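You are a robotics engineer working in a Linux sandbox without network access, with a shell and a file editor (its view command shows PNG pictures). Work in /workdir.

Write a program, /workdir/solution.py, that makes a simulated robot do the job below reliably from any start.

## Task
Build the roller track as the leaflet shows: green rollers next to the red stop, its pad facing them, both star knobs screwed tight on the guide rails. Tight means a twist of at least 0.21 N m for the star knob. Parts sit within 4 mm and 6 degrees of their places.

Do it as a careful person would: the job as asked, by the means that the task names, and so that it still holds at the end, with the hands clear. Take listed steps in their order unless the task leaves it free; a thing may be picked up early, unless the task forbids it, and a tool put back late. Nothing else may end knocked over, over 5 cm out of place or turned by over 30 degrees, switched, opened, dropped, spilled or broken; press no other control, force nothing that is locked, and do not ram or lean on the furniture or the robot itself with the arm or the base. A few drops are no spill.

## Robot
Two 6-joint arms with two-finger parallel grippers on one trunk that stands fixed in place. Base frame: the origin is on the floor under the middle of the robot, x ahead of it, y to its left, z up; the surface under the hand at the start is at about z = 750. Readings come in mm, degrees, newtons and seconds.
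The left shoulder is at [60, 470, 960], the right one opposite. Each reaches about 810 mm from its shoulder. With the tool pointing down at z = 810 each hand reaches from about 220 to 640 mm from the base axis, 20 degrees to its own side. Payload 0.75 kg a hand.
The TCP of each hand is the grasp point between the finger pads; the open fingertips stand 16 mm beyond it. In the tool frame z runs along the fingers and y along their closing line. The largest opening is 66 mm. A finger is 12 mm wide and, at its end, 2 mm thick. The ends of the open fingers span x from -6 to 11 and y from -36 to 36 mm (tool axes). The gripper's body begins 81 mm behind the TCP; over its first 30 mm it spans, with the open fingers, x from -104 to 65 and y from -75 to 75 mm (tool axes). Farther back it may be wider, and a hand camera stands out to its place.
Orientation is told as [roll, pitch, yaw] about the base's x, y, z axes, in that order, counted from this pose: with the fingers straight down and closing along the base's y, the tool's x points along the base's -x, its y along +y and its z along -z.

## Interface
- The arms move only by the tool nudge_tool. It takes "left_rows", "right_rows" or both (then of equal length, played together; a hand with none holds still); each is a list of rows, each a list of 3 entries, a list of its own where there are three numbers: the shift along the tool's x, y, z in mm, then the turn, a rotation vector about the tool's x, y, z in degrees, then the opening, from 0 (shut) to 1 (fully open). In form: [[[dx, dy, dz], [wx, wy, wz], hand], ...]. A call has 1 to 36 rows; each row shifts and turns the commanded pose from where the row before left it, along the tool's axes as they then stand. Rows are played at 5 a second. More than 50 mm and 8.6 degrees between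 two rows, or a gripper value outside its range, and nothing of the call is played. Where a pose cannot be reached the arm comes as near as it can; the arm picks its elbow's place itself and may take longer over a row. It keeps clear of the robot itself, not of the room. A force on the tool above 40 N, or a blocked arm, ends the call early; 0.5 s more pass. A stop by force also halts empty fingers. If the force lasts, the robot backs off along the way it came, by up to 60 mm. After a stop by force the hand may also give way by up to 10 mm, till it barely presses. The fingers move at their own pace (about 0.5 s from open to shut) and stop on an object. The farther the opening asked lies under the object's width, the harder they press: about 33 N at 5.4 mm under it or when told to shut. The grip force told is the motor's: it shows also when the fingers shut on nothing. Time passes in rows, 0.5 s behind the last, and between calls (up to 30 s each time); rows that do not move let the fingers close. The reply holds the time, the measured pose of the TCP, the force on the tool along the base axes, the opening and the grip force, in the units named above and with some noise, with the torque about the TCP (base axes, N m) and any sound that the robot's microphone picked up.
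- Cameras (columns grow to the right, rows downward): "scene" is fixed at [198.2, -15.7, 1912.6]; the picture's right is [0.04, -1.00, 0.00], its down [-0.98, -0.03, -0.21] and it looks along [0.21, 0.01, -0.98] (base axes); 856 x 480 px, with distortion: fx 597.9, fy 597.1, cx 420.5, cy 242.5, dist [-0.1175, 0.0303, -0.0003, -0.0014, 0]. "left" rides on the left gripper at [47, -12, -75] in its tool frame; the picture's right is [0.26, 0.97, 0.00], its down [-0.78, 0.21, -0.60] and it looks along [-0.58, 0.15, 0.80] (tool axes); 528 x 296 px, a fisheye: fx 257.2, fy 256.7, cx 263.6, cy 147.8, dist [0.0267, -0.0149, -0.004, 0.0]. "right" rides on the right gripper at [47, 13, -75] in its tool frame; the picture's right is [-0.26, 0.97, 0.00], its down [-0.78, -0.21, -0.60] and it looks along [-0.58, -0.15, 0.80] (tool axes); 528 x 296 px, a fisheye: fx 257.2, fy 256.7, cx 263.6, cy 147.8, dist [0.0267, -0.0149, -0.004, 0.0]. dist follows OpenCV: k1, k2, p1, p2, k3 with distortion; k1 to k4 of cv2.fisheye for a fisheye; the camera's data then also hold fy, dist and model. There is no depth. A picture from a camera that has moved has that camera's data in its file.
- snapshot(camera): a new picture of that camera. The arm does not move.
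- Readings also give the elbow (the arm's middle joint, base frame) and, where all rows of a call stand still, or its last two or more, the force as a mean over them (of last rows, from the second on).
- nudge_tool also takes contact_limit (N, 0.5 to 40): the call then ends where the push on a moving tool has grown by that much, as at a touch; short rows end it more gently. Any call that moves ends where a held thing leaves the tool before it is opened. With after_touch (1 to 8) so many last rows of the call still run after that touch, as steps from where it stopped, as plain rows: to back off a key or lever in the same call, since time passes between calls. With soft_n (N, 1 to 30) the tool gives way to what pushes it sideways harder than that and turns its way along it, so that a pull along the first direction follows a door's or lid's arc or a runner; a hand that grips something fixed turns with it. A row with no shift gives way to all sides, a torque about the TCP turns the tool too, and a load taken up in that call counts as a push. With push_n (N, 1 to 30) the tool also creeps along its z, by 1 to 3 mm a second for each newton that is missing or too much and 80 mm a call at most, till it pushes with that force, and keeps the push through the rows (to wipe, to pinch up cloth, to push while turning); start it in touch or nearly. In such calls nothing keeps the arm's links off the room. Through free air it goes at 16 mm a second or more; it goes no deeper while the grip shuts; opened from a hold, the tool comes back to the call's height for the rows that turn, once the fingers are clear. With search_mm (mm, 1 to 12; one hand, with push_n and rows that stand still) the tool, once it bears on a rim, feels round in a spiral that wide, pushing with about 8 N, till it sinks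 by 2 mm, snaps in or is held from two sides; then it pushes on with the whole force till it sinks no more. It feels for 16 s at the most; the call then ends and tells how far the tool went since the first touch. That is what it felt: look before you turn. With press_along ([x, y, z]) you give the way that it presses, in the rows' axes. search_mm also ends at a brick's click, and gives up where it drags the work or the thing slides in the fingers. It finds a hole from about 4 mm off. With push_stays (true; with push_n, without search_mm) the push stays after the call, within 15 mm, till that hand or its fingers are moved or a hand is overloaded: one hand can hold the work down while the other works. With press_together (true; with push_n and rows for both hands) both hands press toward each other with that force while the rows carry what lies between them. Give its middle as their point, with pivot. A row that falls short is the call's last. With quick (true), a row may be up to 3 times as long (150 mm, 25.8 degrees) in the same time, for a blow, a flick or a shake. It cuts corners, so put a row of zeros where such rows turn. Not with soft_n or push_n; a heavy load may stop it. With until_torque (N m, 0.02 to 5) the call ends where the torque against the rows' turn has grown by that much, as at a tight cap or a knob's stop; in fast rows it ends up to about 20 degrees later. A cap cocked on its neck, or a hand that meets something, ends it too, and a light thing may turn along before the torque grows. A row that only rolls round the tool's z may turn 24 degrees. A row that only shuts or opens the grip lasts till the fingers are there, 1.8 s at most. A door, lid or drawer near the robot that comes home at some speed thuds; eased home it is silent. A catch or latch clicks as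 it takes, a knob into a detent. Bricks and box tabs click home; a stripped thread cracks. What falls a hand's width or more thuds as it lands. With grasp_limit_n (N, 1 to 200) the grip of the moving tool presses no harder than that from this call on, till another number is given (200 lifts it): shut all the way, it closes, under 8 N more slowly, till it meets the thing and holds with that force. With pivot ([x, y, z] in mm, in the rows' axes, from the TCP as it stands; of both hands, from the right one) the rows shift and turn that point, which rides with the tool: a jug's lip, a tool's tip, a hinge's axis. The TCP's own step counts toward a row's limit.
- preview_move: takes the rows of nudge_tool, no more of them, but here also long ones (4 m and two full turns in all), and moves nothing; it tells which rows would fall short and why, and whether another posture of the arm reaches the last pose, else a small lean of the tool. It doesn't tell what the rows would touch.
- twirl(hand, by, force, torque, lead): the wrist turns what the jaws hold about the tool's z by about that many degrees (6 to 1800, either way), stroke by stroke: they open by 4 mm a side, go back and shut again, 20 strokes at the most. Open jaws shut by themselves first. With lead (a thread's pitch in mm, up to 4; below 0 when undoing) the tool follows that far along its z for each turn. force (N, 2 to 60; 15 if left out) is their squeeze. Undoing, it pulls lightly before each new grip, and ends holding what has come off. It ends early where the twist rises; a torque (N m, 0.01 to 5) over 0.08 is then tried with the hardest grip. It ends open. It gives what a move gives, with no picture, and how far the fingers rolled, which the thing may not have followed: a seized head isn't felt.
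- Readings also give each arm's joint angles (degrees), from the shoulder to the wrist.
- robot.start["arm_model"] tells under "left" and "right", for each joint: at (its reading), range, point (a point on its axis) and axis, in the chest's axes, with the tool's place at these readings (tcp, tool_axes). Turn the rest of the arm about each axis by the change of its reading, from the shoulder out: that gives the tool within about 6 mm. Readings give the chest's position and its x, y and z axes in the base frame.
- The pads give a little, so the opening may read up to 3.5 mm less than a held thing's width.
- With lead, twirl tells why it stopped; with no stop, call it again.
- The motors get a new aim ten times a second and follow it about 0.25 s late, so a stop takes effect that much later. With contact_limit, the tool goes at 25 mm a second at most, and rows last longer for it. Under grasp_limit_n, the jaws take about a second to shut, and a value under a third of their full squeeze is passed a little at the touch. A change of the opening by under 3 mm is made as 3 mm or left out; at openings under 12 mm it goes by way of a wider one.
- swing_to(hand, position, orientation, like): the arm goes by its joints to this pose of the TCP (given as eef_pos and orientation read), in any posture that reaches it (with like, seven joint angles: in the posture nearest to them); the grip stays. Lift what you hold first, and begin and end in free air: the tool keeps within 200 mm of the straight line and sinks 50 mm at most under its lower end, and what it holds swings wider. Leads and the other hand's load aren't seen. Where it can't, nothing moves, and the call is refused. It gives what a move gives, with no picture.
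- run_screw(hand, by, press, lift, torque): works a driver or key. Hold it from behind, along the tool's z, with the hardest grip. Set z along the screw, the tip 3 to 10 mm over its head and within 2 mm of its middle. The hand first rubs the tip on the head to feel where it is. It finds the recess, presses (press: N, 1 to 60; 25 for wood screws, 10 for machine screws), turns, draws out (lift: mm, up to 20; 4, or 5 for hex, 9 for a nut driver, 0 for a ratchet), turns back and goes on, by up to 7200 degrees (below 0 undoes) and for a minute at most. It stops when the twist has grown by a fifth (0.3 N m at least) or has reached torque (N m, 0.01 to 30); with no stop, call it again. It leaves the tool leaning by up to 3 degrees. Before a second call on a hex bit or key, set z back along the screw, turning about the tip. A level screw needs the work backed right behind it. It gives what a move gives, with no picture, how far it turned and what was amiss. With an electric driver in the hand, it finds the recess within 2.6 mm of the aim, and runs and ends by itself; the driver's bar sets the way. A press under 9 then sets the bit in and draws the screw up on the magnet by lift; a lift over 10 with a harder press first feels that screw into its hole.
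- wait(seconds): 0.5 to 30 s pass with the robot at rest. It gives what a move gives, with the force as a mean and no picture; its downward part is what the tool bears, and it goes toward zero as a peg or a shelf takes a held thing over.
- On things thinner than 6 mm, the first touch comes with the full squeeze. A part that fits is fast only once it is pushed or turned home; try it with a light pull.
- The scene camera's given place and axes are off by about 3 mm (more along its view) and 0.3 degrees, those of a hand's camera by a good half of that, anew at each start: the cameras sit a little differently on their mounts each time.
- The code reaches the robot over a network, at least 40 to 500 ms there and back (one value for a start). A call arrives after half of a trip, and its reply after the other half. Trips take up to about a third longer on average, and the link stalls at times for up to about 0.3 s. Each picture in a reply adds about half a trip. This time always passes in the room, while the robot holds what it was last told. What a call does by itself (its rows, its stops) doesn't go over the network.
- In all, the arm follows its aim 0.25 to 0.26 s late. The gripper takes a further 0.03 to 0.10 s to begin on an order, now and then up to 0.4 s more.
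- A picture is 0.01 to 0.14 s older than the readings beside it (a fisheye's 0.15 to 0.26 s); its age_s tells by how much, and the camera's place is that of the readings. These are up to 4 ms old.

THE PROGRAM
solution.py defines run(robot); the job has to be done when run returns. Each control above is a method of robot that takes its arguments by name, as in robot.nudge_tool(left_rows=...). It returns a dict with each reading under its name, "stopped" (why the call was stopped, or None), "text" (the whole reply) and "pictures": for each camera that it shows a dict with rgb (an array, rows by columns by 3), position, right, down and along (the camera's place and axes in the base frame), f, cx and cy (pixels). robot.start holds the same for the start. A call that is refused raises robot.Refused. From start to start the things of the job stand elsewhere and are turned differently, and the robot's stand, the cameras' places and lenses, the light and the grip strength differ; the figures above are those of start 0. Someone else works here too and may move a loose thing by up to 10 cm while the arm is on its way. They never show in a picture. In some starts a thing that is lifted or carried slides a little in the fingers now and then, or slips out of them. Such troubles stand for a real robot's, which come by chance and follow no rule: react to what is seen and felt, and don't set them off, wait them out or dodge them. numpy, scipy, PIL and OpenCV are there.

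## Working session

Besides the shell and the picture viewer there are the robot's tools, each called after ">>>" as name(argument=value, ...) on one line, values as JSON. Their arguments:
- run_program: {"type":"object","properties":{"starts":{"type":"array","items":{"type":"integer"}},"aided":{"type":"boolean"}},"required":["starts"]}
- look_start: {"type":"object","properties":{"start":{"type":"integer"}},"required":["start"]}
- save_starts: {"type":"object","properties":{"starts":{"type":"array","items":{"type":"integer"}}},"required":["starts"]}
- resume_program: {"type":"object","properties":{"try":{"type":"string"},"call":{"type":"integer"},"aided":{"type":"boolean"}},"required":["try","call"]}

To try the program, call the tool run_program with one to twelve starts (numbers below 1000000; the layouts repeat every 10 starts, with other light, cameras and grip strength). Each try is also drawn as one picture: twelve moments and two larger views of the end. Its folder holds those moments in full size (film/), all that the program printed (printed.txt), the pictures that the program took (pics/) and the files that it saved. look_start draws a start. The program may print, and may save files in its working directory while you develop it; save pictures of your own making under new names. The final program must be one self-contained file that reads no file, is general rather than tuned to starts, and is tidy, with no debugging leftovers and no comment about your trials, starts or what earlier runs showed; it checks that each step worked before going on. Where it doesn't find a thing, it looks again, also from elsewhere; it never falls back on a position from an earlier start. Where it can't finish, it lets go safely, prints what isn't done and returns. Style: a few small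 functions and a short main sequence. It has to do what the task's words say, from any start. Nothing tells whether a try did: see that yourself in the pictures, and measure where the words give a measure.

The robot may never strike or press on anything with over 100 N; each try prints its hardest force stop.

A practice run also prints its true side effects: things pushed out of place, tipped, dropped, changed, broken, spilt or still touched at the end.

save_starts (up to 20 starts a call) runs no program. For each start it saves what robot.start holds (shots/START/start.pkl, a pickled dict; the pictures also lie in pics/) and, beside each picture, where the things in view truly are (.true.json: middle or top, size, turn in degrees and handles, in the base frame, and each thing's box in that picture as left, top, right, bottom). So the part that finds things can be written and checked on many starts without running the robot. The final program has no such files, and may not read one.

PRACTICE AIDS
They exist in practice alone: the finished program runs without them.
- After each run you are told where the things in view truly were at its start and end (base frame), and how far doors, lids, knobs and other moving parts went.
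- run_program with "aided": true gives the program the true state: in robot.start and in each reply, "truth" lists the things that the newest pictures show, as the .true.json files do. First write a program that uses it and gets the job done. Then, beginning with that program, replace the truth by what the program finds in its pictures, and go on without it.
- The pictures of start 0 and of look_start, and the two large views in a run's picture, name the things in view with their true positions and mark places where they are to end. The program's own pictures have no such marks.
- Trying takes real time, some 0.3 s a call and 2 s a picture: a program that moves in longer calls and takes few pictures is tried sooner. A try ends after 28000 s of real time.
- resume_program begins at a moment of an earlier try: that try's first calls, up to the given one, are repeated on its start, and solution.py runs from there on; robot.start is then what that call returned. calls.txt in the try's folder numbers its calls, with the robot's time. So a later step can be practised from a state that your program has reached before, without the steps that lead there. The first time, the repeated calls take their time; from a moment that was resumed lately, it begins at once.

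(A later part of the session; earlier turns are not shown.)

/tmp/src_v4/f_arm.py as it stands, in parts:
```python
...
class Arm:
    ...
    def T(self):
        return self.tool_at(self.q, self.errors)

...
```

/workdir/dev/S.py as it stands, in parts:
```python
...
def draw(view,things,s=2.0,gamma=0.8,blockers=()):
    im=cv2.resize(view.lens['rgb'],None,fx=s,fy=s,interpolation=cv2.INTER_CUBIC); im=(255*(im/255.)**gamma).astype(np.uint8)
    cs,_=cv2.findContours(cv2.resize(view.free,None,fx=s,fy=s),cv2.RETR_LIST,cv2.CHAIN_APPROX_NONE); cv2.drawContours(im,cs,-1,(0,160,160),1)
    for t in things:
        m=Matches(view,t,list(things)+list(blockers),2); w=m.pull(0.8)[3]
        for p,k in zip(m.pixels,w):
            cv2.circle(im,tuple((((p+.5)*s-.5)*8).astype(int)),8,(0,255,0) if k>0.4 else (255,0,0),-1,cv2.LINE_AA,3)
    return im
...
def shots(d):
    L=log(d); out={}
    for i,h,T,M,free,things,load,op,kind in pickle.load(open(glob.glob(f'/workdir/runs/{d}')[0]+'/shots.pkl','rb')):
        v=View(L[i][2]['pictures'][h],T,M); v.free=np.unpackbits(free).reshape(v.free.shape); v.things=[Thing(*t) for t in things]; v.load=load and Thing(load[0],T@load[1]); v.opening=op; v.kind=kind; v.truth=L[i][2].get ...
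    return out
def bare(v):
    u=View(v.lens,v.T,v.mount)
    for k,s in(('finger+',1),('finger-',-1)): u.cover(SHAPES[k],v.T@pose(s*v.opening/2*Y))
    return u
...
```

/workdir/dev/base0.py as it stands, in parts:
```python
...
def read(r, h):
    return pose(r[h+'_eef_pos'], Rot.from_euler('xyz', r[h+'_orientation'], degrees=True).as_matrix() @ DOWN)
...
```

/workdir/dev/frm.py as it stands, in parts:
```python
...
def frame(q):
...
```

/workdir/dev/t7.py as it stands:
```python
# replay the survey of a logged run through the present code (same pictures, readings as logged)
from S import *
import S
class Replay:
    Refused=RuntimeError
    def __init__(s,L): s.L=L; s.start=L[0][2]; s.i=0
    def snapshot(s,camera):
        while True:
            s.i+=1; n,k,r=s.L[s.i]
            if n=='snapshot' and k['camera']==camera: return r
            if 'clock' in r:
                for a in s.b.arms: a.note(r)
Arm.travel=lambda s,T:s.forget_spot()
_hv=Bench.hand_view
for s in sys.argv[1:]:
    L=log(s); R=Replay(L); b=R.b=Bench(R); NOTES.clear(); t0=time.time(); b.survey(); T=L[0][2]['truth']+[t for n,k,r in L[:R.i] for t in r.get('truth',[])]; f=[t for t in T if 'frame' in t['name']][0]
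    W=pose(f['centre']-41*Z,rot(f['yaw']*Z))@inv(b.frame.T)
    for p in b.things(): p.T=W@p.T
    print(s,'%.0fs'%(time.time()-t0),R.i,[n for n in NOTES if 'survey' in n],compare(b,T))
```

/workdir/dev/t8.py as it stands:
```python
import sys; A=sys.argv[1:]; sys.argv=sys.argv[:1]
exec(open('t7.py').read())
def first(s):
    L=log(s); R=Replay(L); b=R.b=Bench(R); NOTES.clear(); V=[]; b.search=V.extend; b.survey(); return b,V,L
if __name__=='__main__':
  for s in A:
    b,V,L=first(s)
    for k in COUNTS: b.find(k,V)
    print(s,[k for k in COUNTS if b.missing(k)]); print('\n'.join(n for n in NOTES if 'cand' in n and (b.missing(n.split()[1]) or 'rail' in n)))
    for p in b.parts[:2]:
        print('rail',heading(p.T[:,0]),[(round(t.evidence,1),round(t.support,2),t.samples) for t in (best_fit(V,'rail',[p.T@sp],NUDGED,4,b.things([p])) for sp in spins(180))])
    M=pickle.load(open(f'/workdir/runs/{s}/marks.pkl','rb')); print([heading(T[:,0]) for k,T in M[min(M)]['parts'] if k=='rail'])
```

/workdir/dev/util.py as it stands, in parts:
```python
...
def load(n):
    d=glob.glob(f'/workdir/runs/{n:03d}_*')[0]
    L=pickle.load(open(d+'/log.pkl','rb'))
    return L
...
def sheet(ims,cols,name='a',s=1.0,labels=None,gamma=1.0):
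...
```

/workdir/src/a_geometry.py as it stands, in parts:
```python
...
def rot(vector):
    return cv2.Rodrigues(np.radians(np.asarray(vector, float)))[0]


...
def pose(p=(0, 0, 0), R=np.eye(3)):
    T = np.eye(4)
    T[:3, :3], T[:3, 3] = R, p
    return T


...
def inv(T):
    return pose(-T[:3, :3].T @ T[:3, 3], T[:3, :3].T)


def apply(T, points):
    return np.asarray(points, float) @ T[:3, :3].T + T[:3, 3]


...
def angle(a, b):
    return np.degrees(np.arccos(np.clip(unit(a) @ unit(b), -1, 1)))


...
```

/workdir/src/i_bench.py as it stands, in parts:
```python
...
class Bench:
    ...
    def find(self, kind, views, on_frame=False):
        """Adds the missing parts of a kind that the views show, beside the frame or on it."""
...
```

View /workdir/v/a.png

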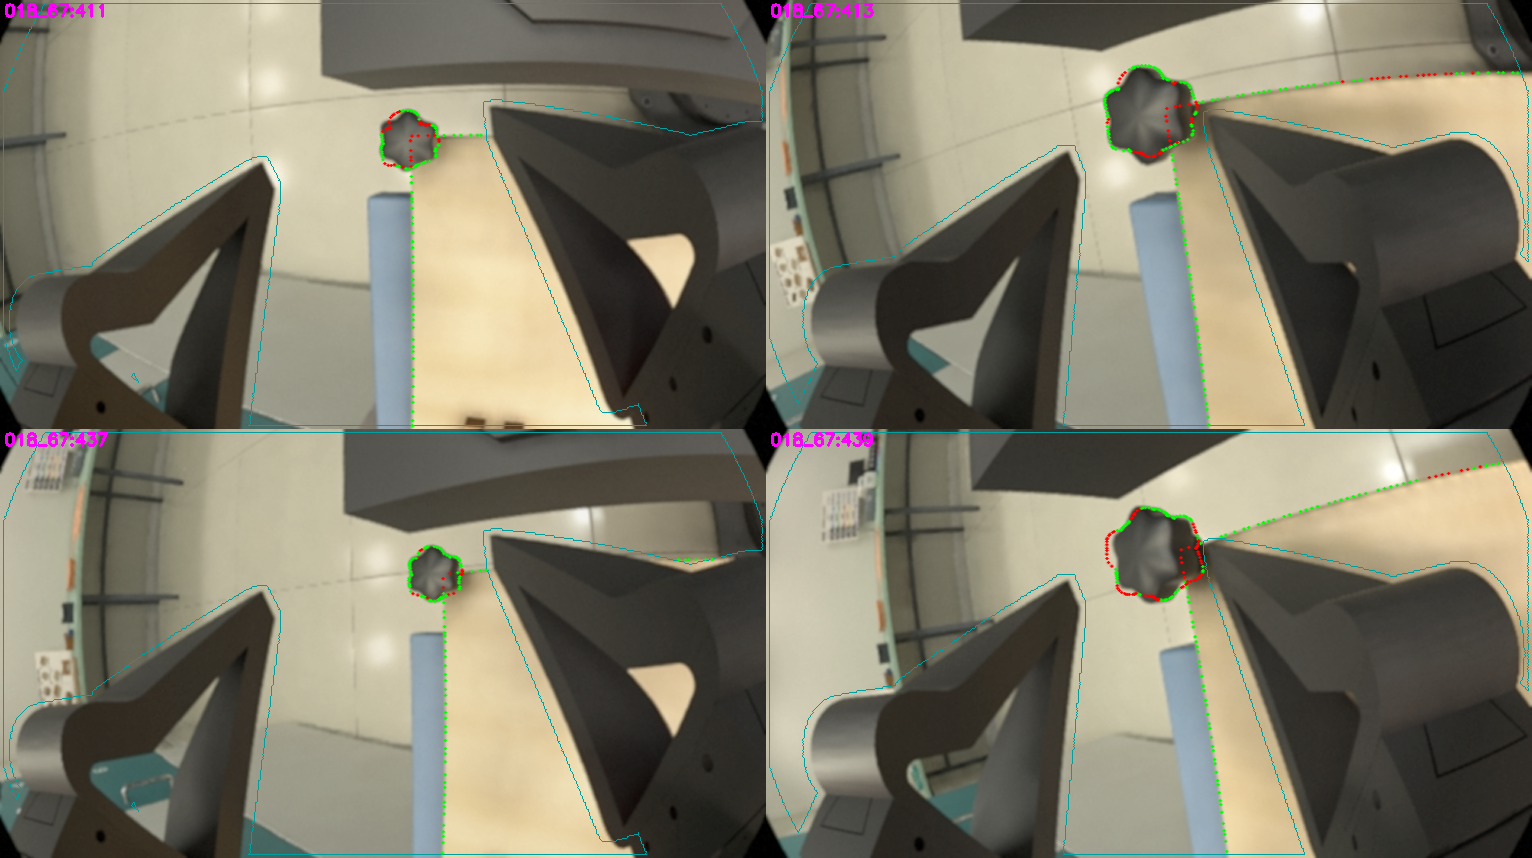

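View /workdir/v/b.png

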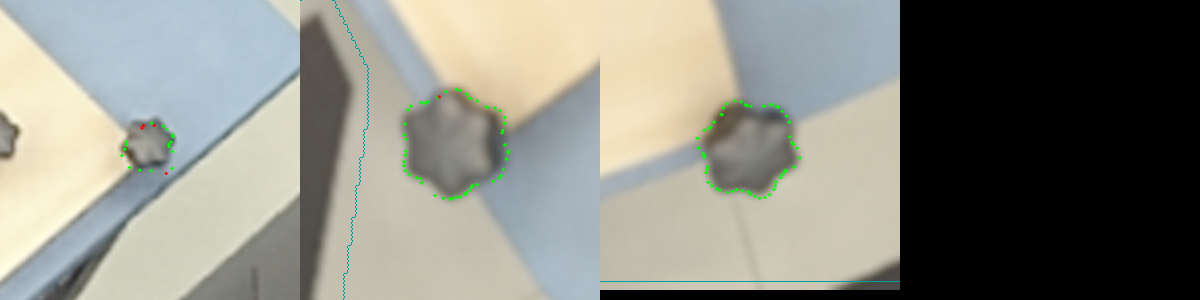

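```bash
cd /workdir/dev; ./py <<'E'
sys.argv=['x']; exec(open('t8.py').read())
b,V,L=first('018_start67')
for k in ('rail','stop','green'): b.find(k,V)
_bf=S.best_fit
def bf(views,kind,poses,unsure,reach,blockers=(),riders=()):
    tr=[_bf(views,kind,[T],unsure,reach,blockers,riders) for T in poses]; tr.sort(key=lambda t:-t.evidence); seen=set()
    for t in tr:
        key=(round(angle(t.T[:3,2],Z)/10),round(t.T[2,3]/8))
        if key not in seen: seen.add(key); print('  ',t.T[:3,3].round(),'t%.0f ev %.0f sup %.2f n %d'%(angle(t.T[:3,2],Z),t.evidence,t.support,t.samples))
    print(poses[-1][:3,3]); return tr[0]
S.best_fit=bf
b.find('knob',V); print(b.board.T[:3,3])
E
./nt 018_start64 100 150 | grep -v -E 'load|look'; ./nt 018_start64 296 600 | grep -E 'leg|SNAG|placed|cand|closed'
```

```text
   [ 335. -389.  775.] t0 ev 132 sup 0.99 n 241
   [ 335. -385.  776.] t60 ev 96 sup 0.70 n 243
   [ 336. -390.  778.] t90 ev 89 sup 0.71 n 259
   [ 332. -386.  775.] t180 ev 72 sup 0.44 n 242
[ 335.43 -389.52  774.63]
   [ 335. -389.  775.] t0 ev 133 sup 0.99 n 242
[ 335.12 -389.14  769.02]
   [ 255. -464.  764.] t60 ev 53 sup 0.73 n 124
   [ 260. -462.  763.] t0 ev 46 sup 0.54 n 118
   [ 261. -463.  766.] t92 ev 43 sup 0.58 n 130
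   [ 254. -460.  763.] t180 ev 35 sup 0.65 n 112
   [ 258. -458.  764.] t60 ev 22 sup 0.49 n 113
[ 259.45 -462.48  763.  ]
   [ 262. -464.  775.] t60 ev 67 sup 0.89 n 132
   [ 259. -463.  771.] t60 ev 62 sup 0.80 n 130
[ 254.9  -463.51  758.08]
[445.92 -16.38 761.78]
104 placed [ 1.5 1.5 2.6 0 0.5 -0.1]
104 MARK 2
104 choose steel inf 0
104 choose steel inf 0
104 SNAG a steel roller is not to be found
114 again board [ 0.4 -0.4 0 0 0 -0.1] 0.83
114 again frame [ 0.5 -0.6 0 0 0 -0.1] 0.78
114 confirm steel [ 2.7 -0.3 0.9 0 -1.9 1.2] 0.73 80
114 confirm steel [ 2.1 0.9 0.8 0 -0.5 1 ] 0.75 115
114 cand steel [609 26 769.] 0.26 31
114 cand steel [ 708 -239 766.] 0.35 49
114 cand steel [ 703 -121 770.] 0.39 47
114 cand steel [ 717 -166 764.] 0.38 33
114 cand steel [605 70 771.] 0.22 40
114 cand steel [602 128 783.] 0.10 19
114 cand steel [699 -81 759.] 0.19 31
114 cand steel [ 709 -202 765.] 0.27 32
114 cand steel [ 739 -261 770.] 0.36 44
114 cand steel [680 80 762.] 0.39 57
114 cand steel [ 479 -210 783.] 0.37 27
114 cand steel [475 -1 822.] 0.67 95
114 cand steel [ 592 -195 824.] 0.12 52
114 cand steel [ 489 -200 795.] 0.19 32
114 cand steel [473 -37 827.] 0.44 75
114 cand steel [ 477 -200 793.] 0.27 35
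114 cand steel [ 582 -216 828.] 0.15 54
114 cand steel [565 18 820.] 0.35 58
114 cand steel [582 63 849.] 0.33 58
114 cand steel [472 38 793.] 0.21 72
143 again board [0 -0.7 0 0 0 -0.1] 0.93
143 again frame [ 0.4 -0.1 0 0 0 0 ] 0.78
143 cand steel [ 585 -190 779.] 0.20 64
143 cand steel [ 713 -238 766.] 0.25 123
143 cand steel [ 714 -152 767.] 0.37 91
143 cand steel [609 -24 780.] 0.16 61
143 cand steel [299 363 772.] 0.36 53
143 cand steel [ 702 -122 768.] 0.30 123
143 cand steel [707 -96 775.] 0.24 101
143 cand steel [ 602 -248 771.] 0.07 66
143 cand steel [605 358 772.] 0.24 78
143 cand steel [658 73 764.] 0.32 80
143 cand steel [ 475 -221 776.] 0.33 108
143 cand steel [ 486 -185 778.] 0.17 164
143 cand steel [ 575 -180 824.] 0.12 160
143 cand steel [471 125 782.] 0.30 101
143 cand steel [464 -55 831.] 0.26 136
143 cand steel [464 30 832.] 0.30 222
143 cand steel [565 102 825.] 0.15 155
143 cand steel [450 126 821.] 0.12 203
143 cand steel [472 34 798.] 0.26 105
143 cand steel [562 39 828.] 0.23 128
143 MARK 2
143 choose steel inf 0
143 choose steel inf 0
143 SNAG a steel roller is not to be found
148 SNAG right hand out of reach, approached as far as the arm can
300 closed 29.00 30
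314 placed [ 0.7 0.5 -0.5 -0.1 -1 -0.2]
314 leg right stop 60 [ 562 -525 764.] [400 0 990.]
319 SNAG stop
330 cand stop [ 566 -553 764.] 0.10 472
330 cand stop [ 519 -561 765.] 0.94 488
330 leg right stop 60 [ 519 -561 765.] [400 0 990.]
340 closed 59.40 60
344 leg left stop 20 [400 0 990.] [343 -11 791.]
354 closed 11.70 20
354 SNAG stop
369 leg right stop 60 [400 0 990.] [ 313 -133 775.]
378 placed [ 0.2 -0.4 1.9 0.4 -0.3 -0.1]
378 leg left stop 60 [ 313 -133 777.] [400 0 990.]
387 closed 59.40 60
390 leg right stop 20 [400 0 990.] [ 479 -203 823.]
400 closed 11.30 20
400 SNAG stop
414 leg left stop 60 [399 -2 993.] [314 -42 775.]
424 placed [-0.1 1.3 1 0.9 -0.3 0.3]
424 leg left stop 60 [313 -41 776.] [400 0 990.]
433 closed 59.40 60
436 leg right stop 20 [400 0 990.] [ 478 -203 823.]
445 closed 11.50 20
445 SNAG stop
459 leg left stop 60 [405 -5 991.] [314 122 776.]
468 placed [ 0.8 0.6 1.5 -0.5 -0.2 -0.1]
468 leg left stop 60 [315 123 777.] [400 0 990.]
475 closed 59.40 60
478 leg right stop 20 [400 0 990.] [ 478 -203 823.]
486 closed 11.50 20
486 SNAG stop
501 leg left stop 60 [401 -1 991.] [314 123 776.]
510 placed [ 0.1 0.6 1.4 -0.4 0 0.1]
510 leg left stop 60 [315 124 777.] [400 0 990.]
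518 closed 59.40 60
522 leg right stop 20 [400 0 990.] [ 478 -204 824.]
531 closed 11.30 20
531 SNAG stop
545 leg left stop 60 [397 2 991.] [299 122 775.]
555 placed [-1 -1.7 0.9 -0.3 0 0 ]
555 leg left stop 60 [298 121 776.] [400 0 990.]
565 closed 59.20 60
569 leg right stop 20 [400 0 990.] [ 478 -203 824.]
578 closed 11.30 20
578 SNAG stop
592 leg left stop 60 [399 -3 992.] [314 47 775.]
```

```bash
cd /workdir/dev; ./nt 018_start64 149 230 | grep -E 'leg|SNAG|placed|confirm|closed|cand.* 0\.[5-9]'; ./nt 018_start64 592 660 | grep -E 'leg|SNAG|placed|cand|closed'; cat > t10.py <<'E'
import sys; B=sys.argv[1:]; sys.argv=sys.argv[:1]
exec(open('/workdir/dev/t8.py').read())
import os
def cached(s):
    f=f'/tmp/sv_{s}.pkl'
    if not os.path.exists(f):
        b,V,L=first(s)
        for k in ('rail','stop','green','knob'): b.find(k,V)
        T=[t for n,k,r in L[:28] for t in r.get('truth',[])]; fr=[t for t in T if 'frame' in t['name']][0]; W=b.frame.T@inv(pose(fr['centre']-41*Z,rot(fr['yaw']*Z)))
        T=list({(t['name'],round(t['centre'][0]/8),round(t['centre'][1]/8)):dict(t,centre=apply(W,t['centre'])) for t in T}.values())
        b.robot=b.left.robot=b.right.robot=None; pickle.dump((b,V,T),open(f,'wb'))
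    return pickle.load(open(f,'rb'))
for s in B: cached(s.split('/')[-1])
E
export OMP_NUM_THREADS=1 OPENBLAS_NUM_THREADS=1; (python3 t10.py ../runs/018* ../runs/008*[0-4] > /tmp/o1 2>&1 & python3 t10.py ../runs/017* ../runs/008*[5-9]  > /tmp/o2 2>&1; wait); cat /tmp/o1 /tmp/o2
```

```text
159 cand steel [530 236 777.] 0.71 31
159 cand steel [370 236 777.] 0.77 35
159 cand steel [ 716 -164 765.] 0.50 21
159 leg left steel 30 [530 236 777.] [476 50 804.]
166 closed 29.00 30
183 placed [ 0.5 1.2 -0.2 0 1.4 -0.6]
183 leg left steel 30 [370 236 777.] [476 103 804.]
191 closed 29.00 30
204 placed [0 0 0 0 0 0.]
204 SNAG the part is not plainly in its place
214 confirm steel [ 2.7 0.7 0.2 0.1 -2.1 2.3] 0.69 78
214 confirm steel [ 2.3 0.4 0.8 0 -1.9 0.9] 0.75 79
214 confirm steel [ 2.5 0.6 0.2 0 -2.3 0.5] 0.75 74
214 confirm steel [ 1.3 -0.9 0.6 -0.2 -0.8 -0.9] 0.65 117
214 confirm green [ 0.1 -0.2 0.5 0 0.9 0 ] 0.91 234
214 leg left green 30 [369 303 779.] [298 34 777.]
224 closed 29.00 30
592 leg left stop 60 [399 -3 992.] [314 47 775.]
601 placed [ 0.9 -2.6 1.5 0.1 0.4 0 ]
601 leg left stop 60 [315 45 777.] [400 0 990.]
610 closed 59.40 60
613 leg right stop 20 [400 0 990.] [ 478 -204 824.]
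621 closed 20.20 20
639 placed [ 1.3 0.3 -1.5 -0.1 -0.8 0 ]
651 closed 35.80 35.80
659 closed 35.80 35.80
```

```bash
cd /workdir/dev; ./nt 018_start64 344 354; ./nt 018_start64 390 400; ./nt 018_start64 613 640; ./py <<'E'
L=log('018_start64'); SS=shots('018_start64'); M=pickle.load(open('/workdir/runs/018_start64/marks.pkl','rb'))
print([t for n,k,r in L[630:] for t in r.get('truth',[]) if 'stop' in t['name']][-1])
ii=[i for i in SS if 344<i<354 or 390<i<400 or 613<i<640]
sheet([draw(bare(SS[i]),[SS[i].load] if SS[i].load else [],1.0) for i in ii],3,labels=ii)
E
```

```text
344 leg left stop 20 [400 0 990.] [343 -11 791.]
346 look stop [-2 6.3 -1.2 -1.1 3.5 5.6] 0.41 211 arm [0 -0.2 0 ]
348 look stop [-0.9 3.3 -0.3 -0.6 0.8 -0.4] 0.19 188 arm [0 -0.1 -0.3]
353 at grasp [ 0.3 -0.9 0.6 -0.3 -0.3 -0.1]
354 closed 11.70 20
354 SNAG stop
390 leg right stop 20 [400 0 990.] [ 479 -203 823.]
392 look stop [-1.1 -1 1.5 0.5 0.8 -1.3] 0.73 153 arm [ 0 0.2 -0.3]
394 look stop [ 0.4 -1.2 1.1 1.5 -0.3 -0.6] 0.69 192 arm [-0.1 0.1 -0.1]
399 at grasp [ 0.8 0.2 -0.4 0.1 0.1 0.1]
400 closed 11.30 20
400 SNAG stop
613 leg right stop 20 [400 0 990.] [ 478 -204 824.]
615 look stop [ 8 0.8 4.3 4.1 -3.2 7 ] 0.65 167 arm [-0.4 0 -0.3]
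617 look stop [ 0.6 -0.5 -0.5 -0.9 -0.3 -3.9] 0.70 177 arm [-0.1 0 0 ]
620 at grasp [-0.2 0.7 0.7 0.1 0.2 0 ]
621 closed 20.20 20
626 MARK 6
628 slip? [ 16.9 -0.4 -23.3 2.5 15.1 2 ] 0.43 0.34
628 load [ 10.8 0 -7 0.3 -11.4 0 ] 0.34 134
628 look frame [-0.6 0.2 0 0 0 0.2] 0.78 666 arm [0 0 -0.]
631 slip? [ 25.1 -0.2 -21.6 2.8 7.6 2.1] 0.33 0.25
631 load [ 8.1 -0.7 -5.6 1.7 -5.9 2.9] 0.25 139
631 look frame [0 0 0 0 0 0.] 0.71 599 arm [0 0 0.3]
633 hover [-0.1 0.4 -0.2 0.1 -0.1 0.1]
634 down [-2.4 -3.7 -5.6 -0.5 0.4 0 ]
639 look stop [ 1.1 -0.1 -1.6 0 -0.7 -0.1] 0.60 208 arm [-0.1 0.1 0.1]
639 placed [ 1.3 0.3 -1.5 -0.1 -0.8 0 ]
639 MARK 7
639 slide [449.3 -29 ] [ 382 -180.] [np.float64(-126.83493649053891), np.float64(127.99699498325212)]
{'name': 'red end stop', 'centre': [457.0, -194.0, 822.0], 'size': [20.0, 136.0, 60.0], 'yaw': -89.0, 'tilt': 180, 'foot_top_z': [792.0, 852.0]}
```

View /workdir/v/a.png

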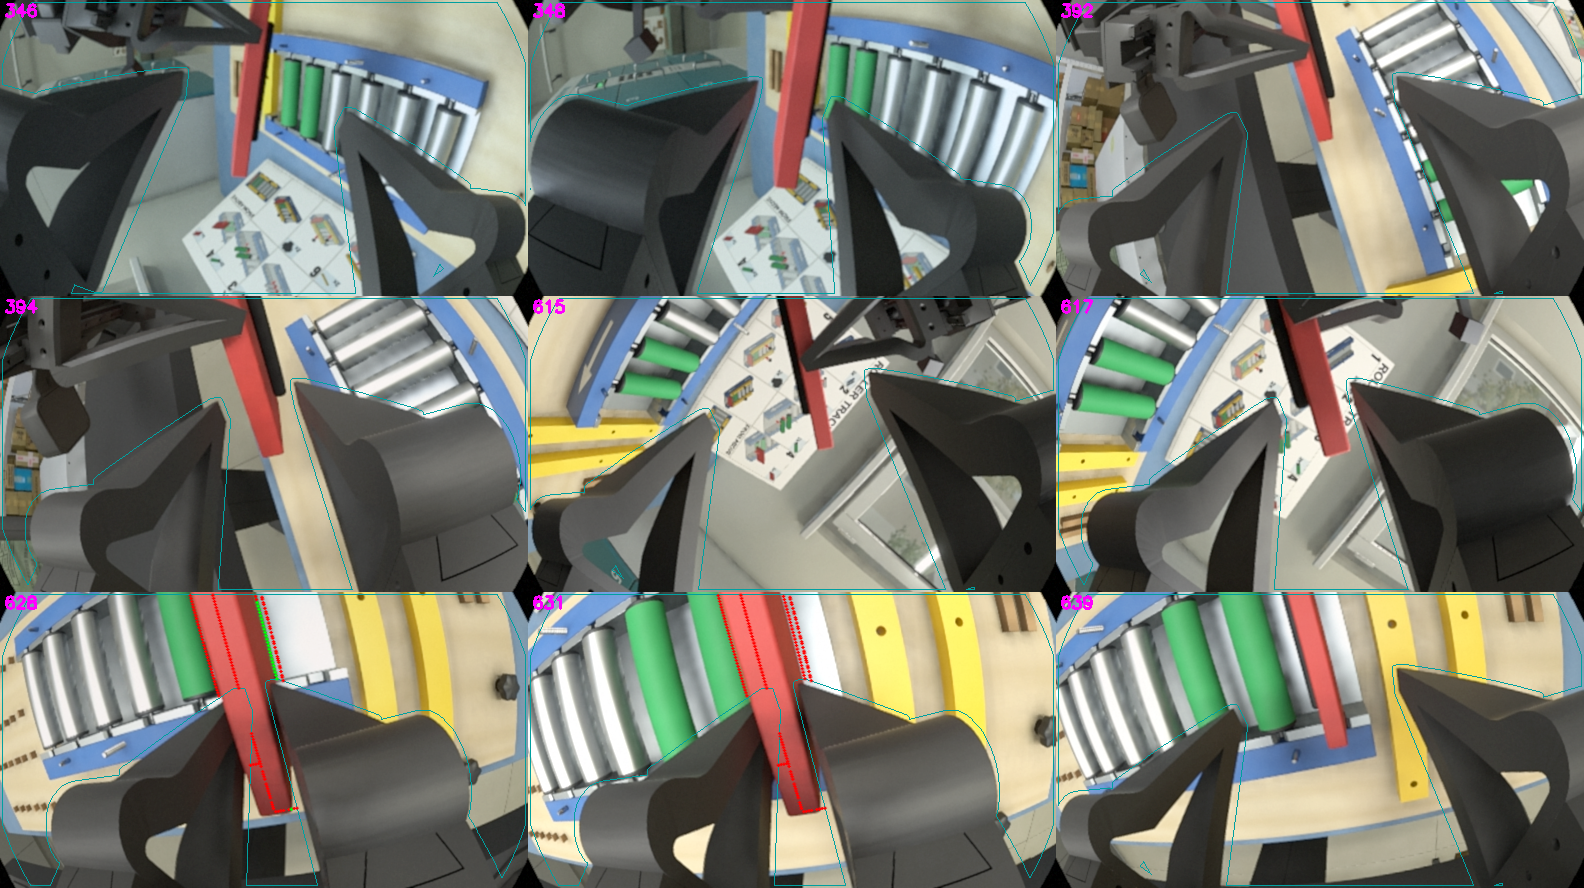

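```bash
cd /workdir; ls; wc -l src/*; cat src/a_geometry.py src/b_shapes.py src/c_parts.py
```

```text
dev
pics
runs
shots
solution.py
src
start0
v
   85 src/a_geometry.py
   68 src/b_shapes.py
   74 src/c_parts.py
  197 src/d_vision.py
   43 src/e_kinematics.py
  204 src/f_arm.py
   66 src/g_room.py
   71 src/h_search.py
  304 src/i_bench.py
  124 src/j_routes.py
  309 src/k_handling.py
  146 src/l_job.py
 1691 total
"""Builds the roller track: steel rollers, green rollers, end stop, guide rails, star knobs.

Lengths are in mm and angles in degrees; poses are 4 x 4 matrices.
"""
import contextlib
import copy
import functools
import itertools
from collections import Counter, namedtuple

import cv2
import numpy as np
from scipy.linalg import block_diag, eigh
from scipy.ndimage import distance_transform_edt
from scipy.sparse.csgraph import dijkstra
from scipy.spatial import ConvexHull
from scipy.spatial.distance import cdist
from scipy.spatial.transform import Rotation

# ---------------------------------------------------------------- geometry

X, Y, Z = np.eye(3)
DOWN = np.diag([-1.0, 1.0, -1.0])
norm = np.linalg.norm


def unit(v):
    return np.asarray(v, float) / (norm(v, axis=-1, keepdims=True) + 1e-12)


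def rot(vector):
    return cv2.Rodrigues(np.radians(np.asarray(vector, float)))[0]


def rotvec(R):
    return np.degrees(Rotation.from_matrix(R).as_rotvec())


def pose(p=(0, 0, 0), R=np.eye(3)):
    T = np.eye(4)
    T[:3, :3], T[:3, 3] = R, p
    return T


def turned(vector):
    return pose(R=rot(vector))


def inv(T):
    return pose(-T[:3, :3].T @ T[:3, 3], T[:3, :3].T)


def apply(T, points):
    return np.asarray(points, float) @ T[:3, :3].T + T[:3, 3]


def moved(T, shift, turn=(0, 0, 0)):
    """T shifted along the outer axes and turned about its own origin."""
    return pose(T[:3, 3] + shift, rot(turn) @ T[:3, :3])


def difference(A, B):
    """The shift and turn with which moved() takes B to A."""
    return np.r_[A[:3, 3] - B[:3, 3], rotvec(A[:3, :3] @ B[:3, :3].T)]


def between(A, B, share):
    d = difference(B, A) * share
    return moved(A, d[:3], d[3:])


def angle(a, b):
    return np.degrees(np.arccos(np.clip(unit(a) @ unit(b), -1, 1)))


def heading(v):
    return np.degrees(np.arctan2(v[1], v[0]))


def doubt(shift, turn, axes=np.eye(3)):
    """The covariance of a pose, from its spread along and about the given axes."""
    spread = np.kron(np.eye(2), axes) * (np.r_[shift * np.ones(3), turn * np.ones(3)] + 1e-3)
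    return spread @ spread.T


# ---------------------------------------------------------------- shapes

def box(xs, ys, zs):
    return np.array(list(itertools.product(xs, ys, zs)), float)


def lathe(profile, at=(0, 0), sides=20):
    """Corners of a round solid about z, from (radius, height) pairs."""
    a = np.arange(sides) * 2 * np.pi / sides
    return np.vstack([np.c_[at[0] + r * np.cos(a), at[1] + r * np.sin(a), np.full(sides, z)] for r, z in profile])


class Shape:
    """A thing made of convex solids, each given as (colour, corners); a plain one shows only its silhouette."""

    def __init__(self, solids, step=1.0, spacing=3.0, plain=False):
        self.spacing, self.plain, self.splits = spacing, plain, []
        self.corners = np.vstack([corners for _, corners in solids])
        self.solids, self.radius = solids, norm(self.corners, axis=1).max()
        self.planes, edges, colours = [], [], []
        for colour, corners in solids:
            hull = ConvexHull(corners)
            self.planes.append(np.unique(hull.equations.round(5), axis=0))
            for face, others in enumerate(hull.neighbors):
                for k, other in enumerate(others):
                    m, n = hull.equations[[face, other], :3]
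                    if other > face and m @ n < 0.9999:
                        a, b = corners[np.delete(hull.simplices[face], k)]
                        count = max(1, round(norm(b - a) / step))
                        edges += [(a + (b - a) * (i + 0.5) / count, (b - a) / count, m, n) for i in range(count)]
                        colours += [colour] * count
            self.splits.append(len(colours))
        self.splits.pop()
        self.points, self.steps, self.side_a, self.side_b = np.transpose(edges, (1, 0, 2))
        self.colours = np.array(colours)
        self.sharp = (np.sum(self.side_a * self.side_b, 1) < 0.85) & (not plain)
        self.range = np.where(self.colours == "mirror", 115, np.inf)
        self.rank = np.arange(len(colours)) * 0.618034 % 1
        self.exposed = self.distance(self.points + 0.8 * unit(self.side_a + self.side_b)) > 0.3
        for a, b in ((self.side_a, self.side_b), (self.side_b, self.side_a)):
            beyond = self.points + 0.7 * unit(b - a * np.sum(a * b, 1)[:, None]) - 0.3 * a
            self.exposed &= (self.distance(beyond) > -0.1) | (self.colours != "steel") | ~self.sharp

    def distance(self, points):
        """About how far points lie outside the shape."""
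        return np.min([np.max(points @ p[:, :3].T + p[:, 3], axis=-1) for p in self.planes], axis=0)

    def hides(self, eye, points, grown=-0.3):
        """Which points the shape hides from the eye."""
        hidden = np.zeros(len(points), bool)
        for p in self.planes:
            slope = (points - eye) @ p[:, :3].T + 1e-9
            t = (grown - p[:, :3] @ eye - p[:, 3]) / slope
            enter, leave = np.where(slope < 0, t, 0).max(1), np.where(slope > 0, t, 1).min(1)
            hidden |= np.maximum(enter, 0) < np.minimum(leave, 1)
        return hidden

    def edges(self, eye, spacing):
        """Edge samples seen from the eye, about spacing (radians) apart, and which of them are outline."""
        sight = self.points - eye
        a, b = np.sum(self.side_a * sight, 1) < 0, np.sum(self.side_b * sight, 1) < 0
        far = norm(sight, axis=1)
        length = norm(np.cross(self.steps, sight), axis=1) / far ** 2 * (far < self.range)
        seen = np.flatnonzero(((a != b) | (a & self.sharp)) & self.exposed & (self.rank < length / spacing))
        seen = seen[~self.hides(eye, eye + sight[seen] * (3 if self.plain else 1))]
        return seen, (a != b)[seen]


def finger_shape(side):
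    wedge = np.vstack([box((-1.15, 8.7), (0, 2), [16]), box([-26], (6.8, 25), [-53.4]), [18, 6.8, -43.4], [18.7, 23, -33.4]])
    root = pose([0, 0, -51.1], rot(3.2 * X))
    bulge = apply(root, lathe([(9, 7.5), (9, 26.3)], (18.85, 0), 28)[:, [0, 2, 1]])
    plate = apply(root, box((-10, 19.4), (7.5, 26.3), (-30, -5)))
    return Shape([("dark", c * [1, side, 1]) for c in (wedge, bulge, plate)], step=0.6, plain=True)


TABLE, BOARD_TOP = 750.0, 762.0
WALL_TOP, STUD_TOP = 49.6, 81.6
NOTCHES, STOP_SLOT = [-150, -98, -46, 6, 58, 110], 156
STUD_X, PIN_X, RAIL_Y = -30, 120, 80


def frame_shape():
    solids = []
    cuts = [(-180, 0, 0)] + [(x, 6.3, 3.3) for x in NOTCHES] + [(STOP_SLOT, 9.5, 6.5), (180, 0, 0)]
    for s in (1, -1):
        ledge = (62.2 * s, 70 * s)
        solids.append(("blue", box((-179.6, 179.6), (70 * s, 97.6 * s), (0, WALL_TOP))))
        metal = [np.vstack([box((a + mouth_a, b - mouth_b), ledge, [WALL_TOP]),
                            box((a + gap_a, b - gap_b), ledge, (0, WALL_TOP - 3))])
                 for (a, mouth_a, gap_a), (b, mouth_b, gap_b) in zip(cuts, cuts[1:])]
        metal += [box((-170, 130), ledge, (0, 40)), box((130, 175), ledge, (0, 31))]
        metal += [lathe([(2.6, 49), (2.6, STUD_TOP)], (STUD_X, RAIL_Y * s), 12)]
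        metal += [lathe([(2.9, 49), (2.9, 62), (1.5, 66)], (x, RAIL_Y * s), 12) for x in (-PIN_X, PIN_X)]
        solids += [("steel", corners) for corners in metal]
    return Shape(solids + [("steel", box((-180, 180), (-62.2, 62.2), (0, 7.1)))], step=1.5)


def roller_shape(colour):
    solids = [(colour, lathe([(15, -57.3), (15, 57.3)], sides=32)), ("steel", lathe([(2.3, -68), (2.3, 68)], sides=12))]
    solids += [("dark", lathe([(15, 57.3 * s), (14.4, 58.6 * s), (13.2, 59.7 * s), (12, 60 * s)], sides=32)) for s in (1, -1)]
    return Shape([(c, corners[:, [2, 0, 1]]) for c, corners in solids])


def knob_shape():
    solids = [lathe([(9, -13), (9, 2)]), lathe([(14, 0), (14, 11.2), (6, 12.7)])]
    solids += [lathe([(3.7, -0.6), (4.8, 0.6), (4.8, 10.3), (3.7, 11.5)], 12.4 * rot(60 * k * Z)[:2, 0], 12) for k in range(6)]
    return Shape([("dark", corners) for corners in solids], step=0.7, spacing=2, plain=True)


def fittings_shape():
    """The pegs and strips on the board."""
    solids = [box((20, 120), (y - 8, y + 8), (0, 13)) for y in (-370, -400)]
    solids += [box((x - 6, x + 6), (y + 15 * side, y + 21 * side), (0, 13))
               for x in (-124, -36, 36, 124) for y in (265, 330, 395) for side in (1, -1)]
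    return Shape([("wood", corners) for corners in solids], step=50)


HAND_BODY = [((-26, 26), (-75, 75), (-112, -81)), ((-104, -26), (-25, 25), (-135, -81)),
             ((26, 65), (-24, 24), (-100, -72)), ((-34, 34), (-40, 40), (-240, -112))]
SHAPES = {
    "board": Shape([("wood", box((-180, 180), (-450, 450), (-12, 0)))], step=2, spacing=5),
    "fittings": fittings_shape(), "frame": frame_shape(), "knob": knob_shape(),
    "steel": roller_shape("mirror"), "green": roller_shape("green"),
    "stop": Shape([("red", box((-67.7, 67.7), (-5.9, 5.9), (-29.6, 29.6))), ("dark", box((-49.2, 49.2), (5, 13.9), (1, 24.8)))]),
    "rail": Shape([("yellow", box((-140, 140), (-15, 15), (-10, 10)))]
                  + [("dark", lathe([(3.5, -10.05), (3.5, 10.05)], (x, 0))) for x in (-PIN_X, STUD_X, PIN_X)]),
    "stud hole": Shape([("dark", lathe([(3.5, -10.05), (3.5, 10.05)], (STUD_X, 0)))], step=0.5, spacing=1),
    "leaflet": Shape([("wood", np.vstack([box((190, 400), (-360, 360), [-12]), box((280, 400), (-360, 360), [260])]))], step=50),
    "trunk": Shape([("dark", box((0, 186), (-610, 610), (750, 835)))]
                   + [("dark", lathe([(75, 835), (75, 985)], (60, y), 8)) for y in (470, -470)], step=50),
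    "finger+": finger_shape(1), "finger-": finger_shape(-1),
    "hand": Shape([("dark", box(*sides)) for sides in HAND_BODY], step=10),
    "link": Shape([("dark", lathe([(34, -30), (34, 320)], sides=8))], step=20),
}
COUNTS = {"rail": 2, "stop": 1, "green": 2, "knob": 2, "steel": 4}
# The ways in which a part can lie: its turn, the height of its middle, and the turn about z after which it looks the same.
RESTS = {"steel": [(0 * X, 15, 180)], "green": [(0 * X, 15, 180)], "rail": [(0 * X, 10, 360), (90 * X, 15, 360)],
         "stop": [(0 * X, 30, 360), (90 * X, 6, 360), (-90 * X, 14, 360), (180 * X, 30, 360)],
         "knob": [(0 * X, 13, 60), (60 * X, 14, 360), (90 * X, 15.5, 360), (180 * X, 13, 60)]}
```

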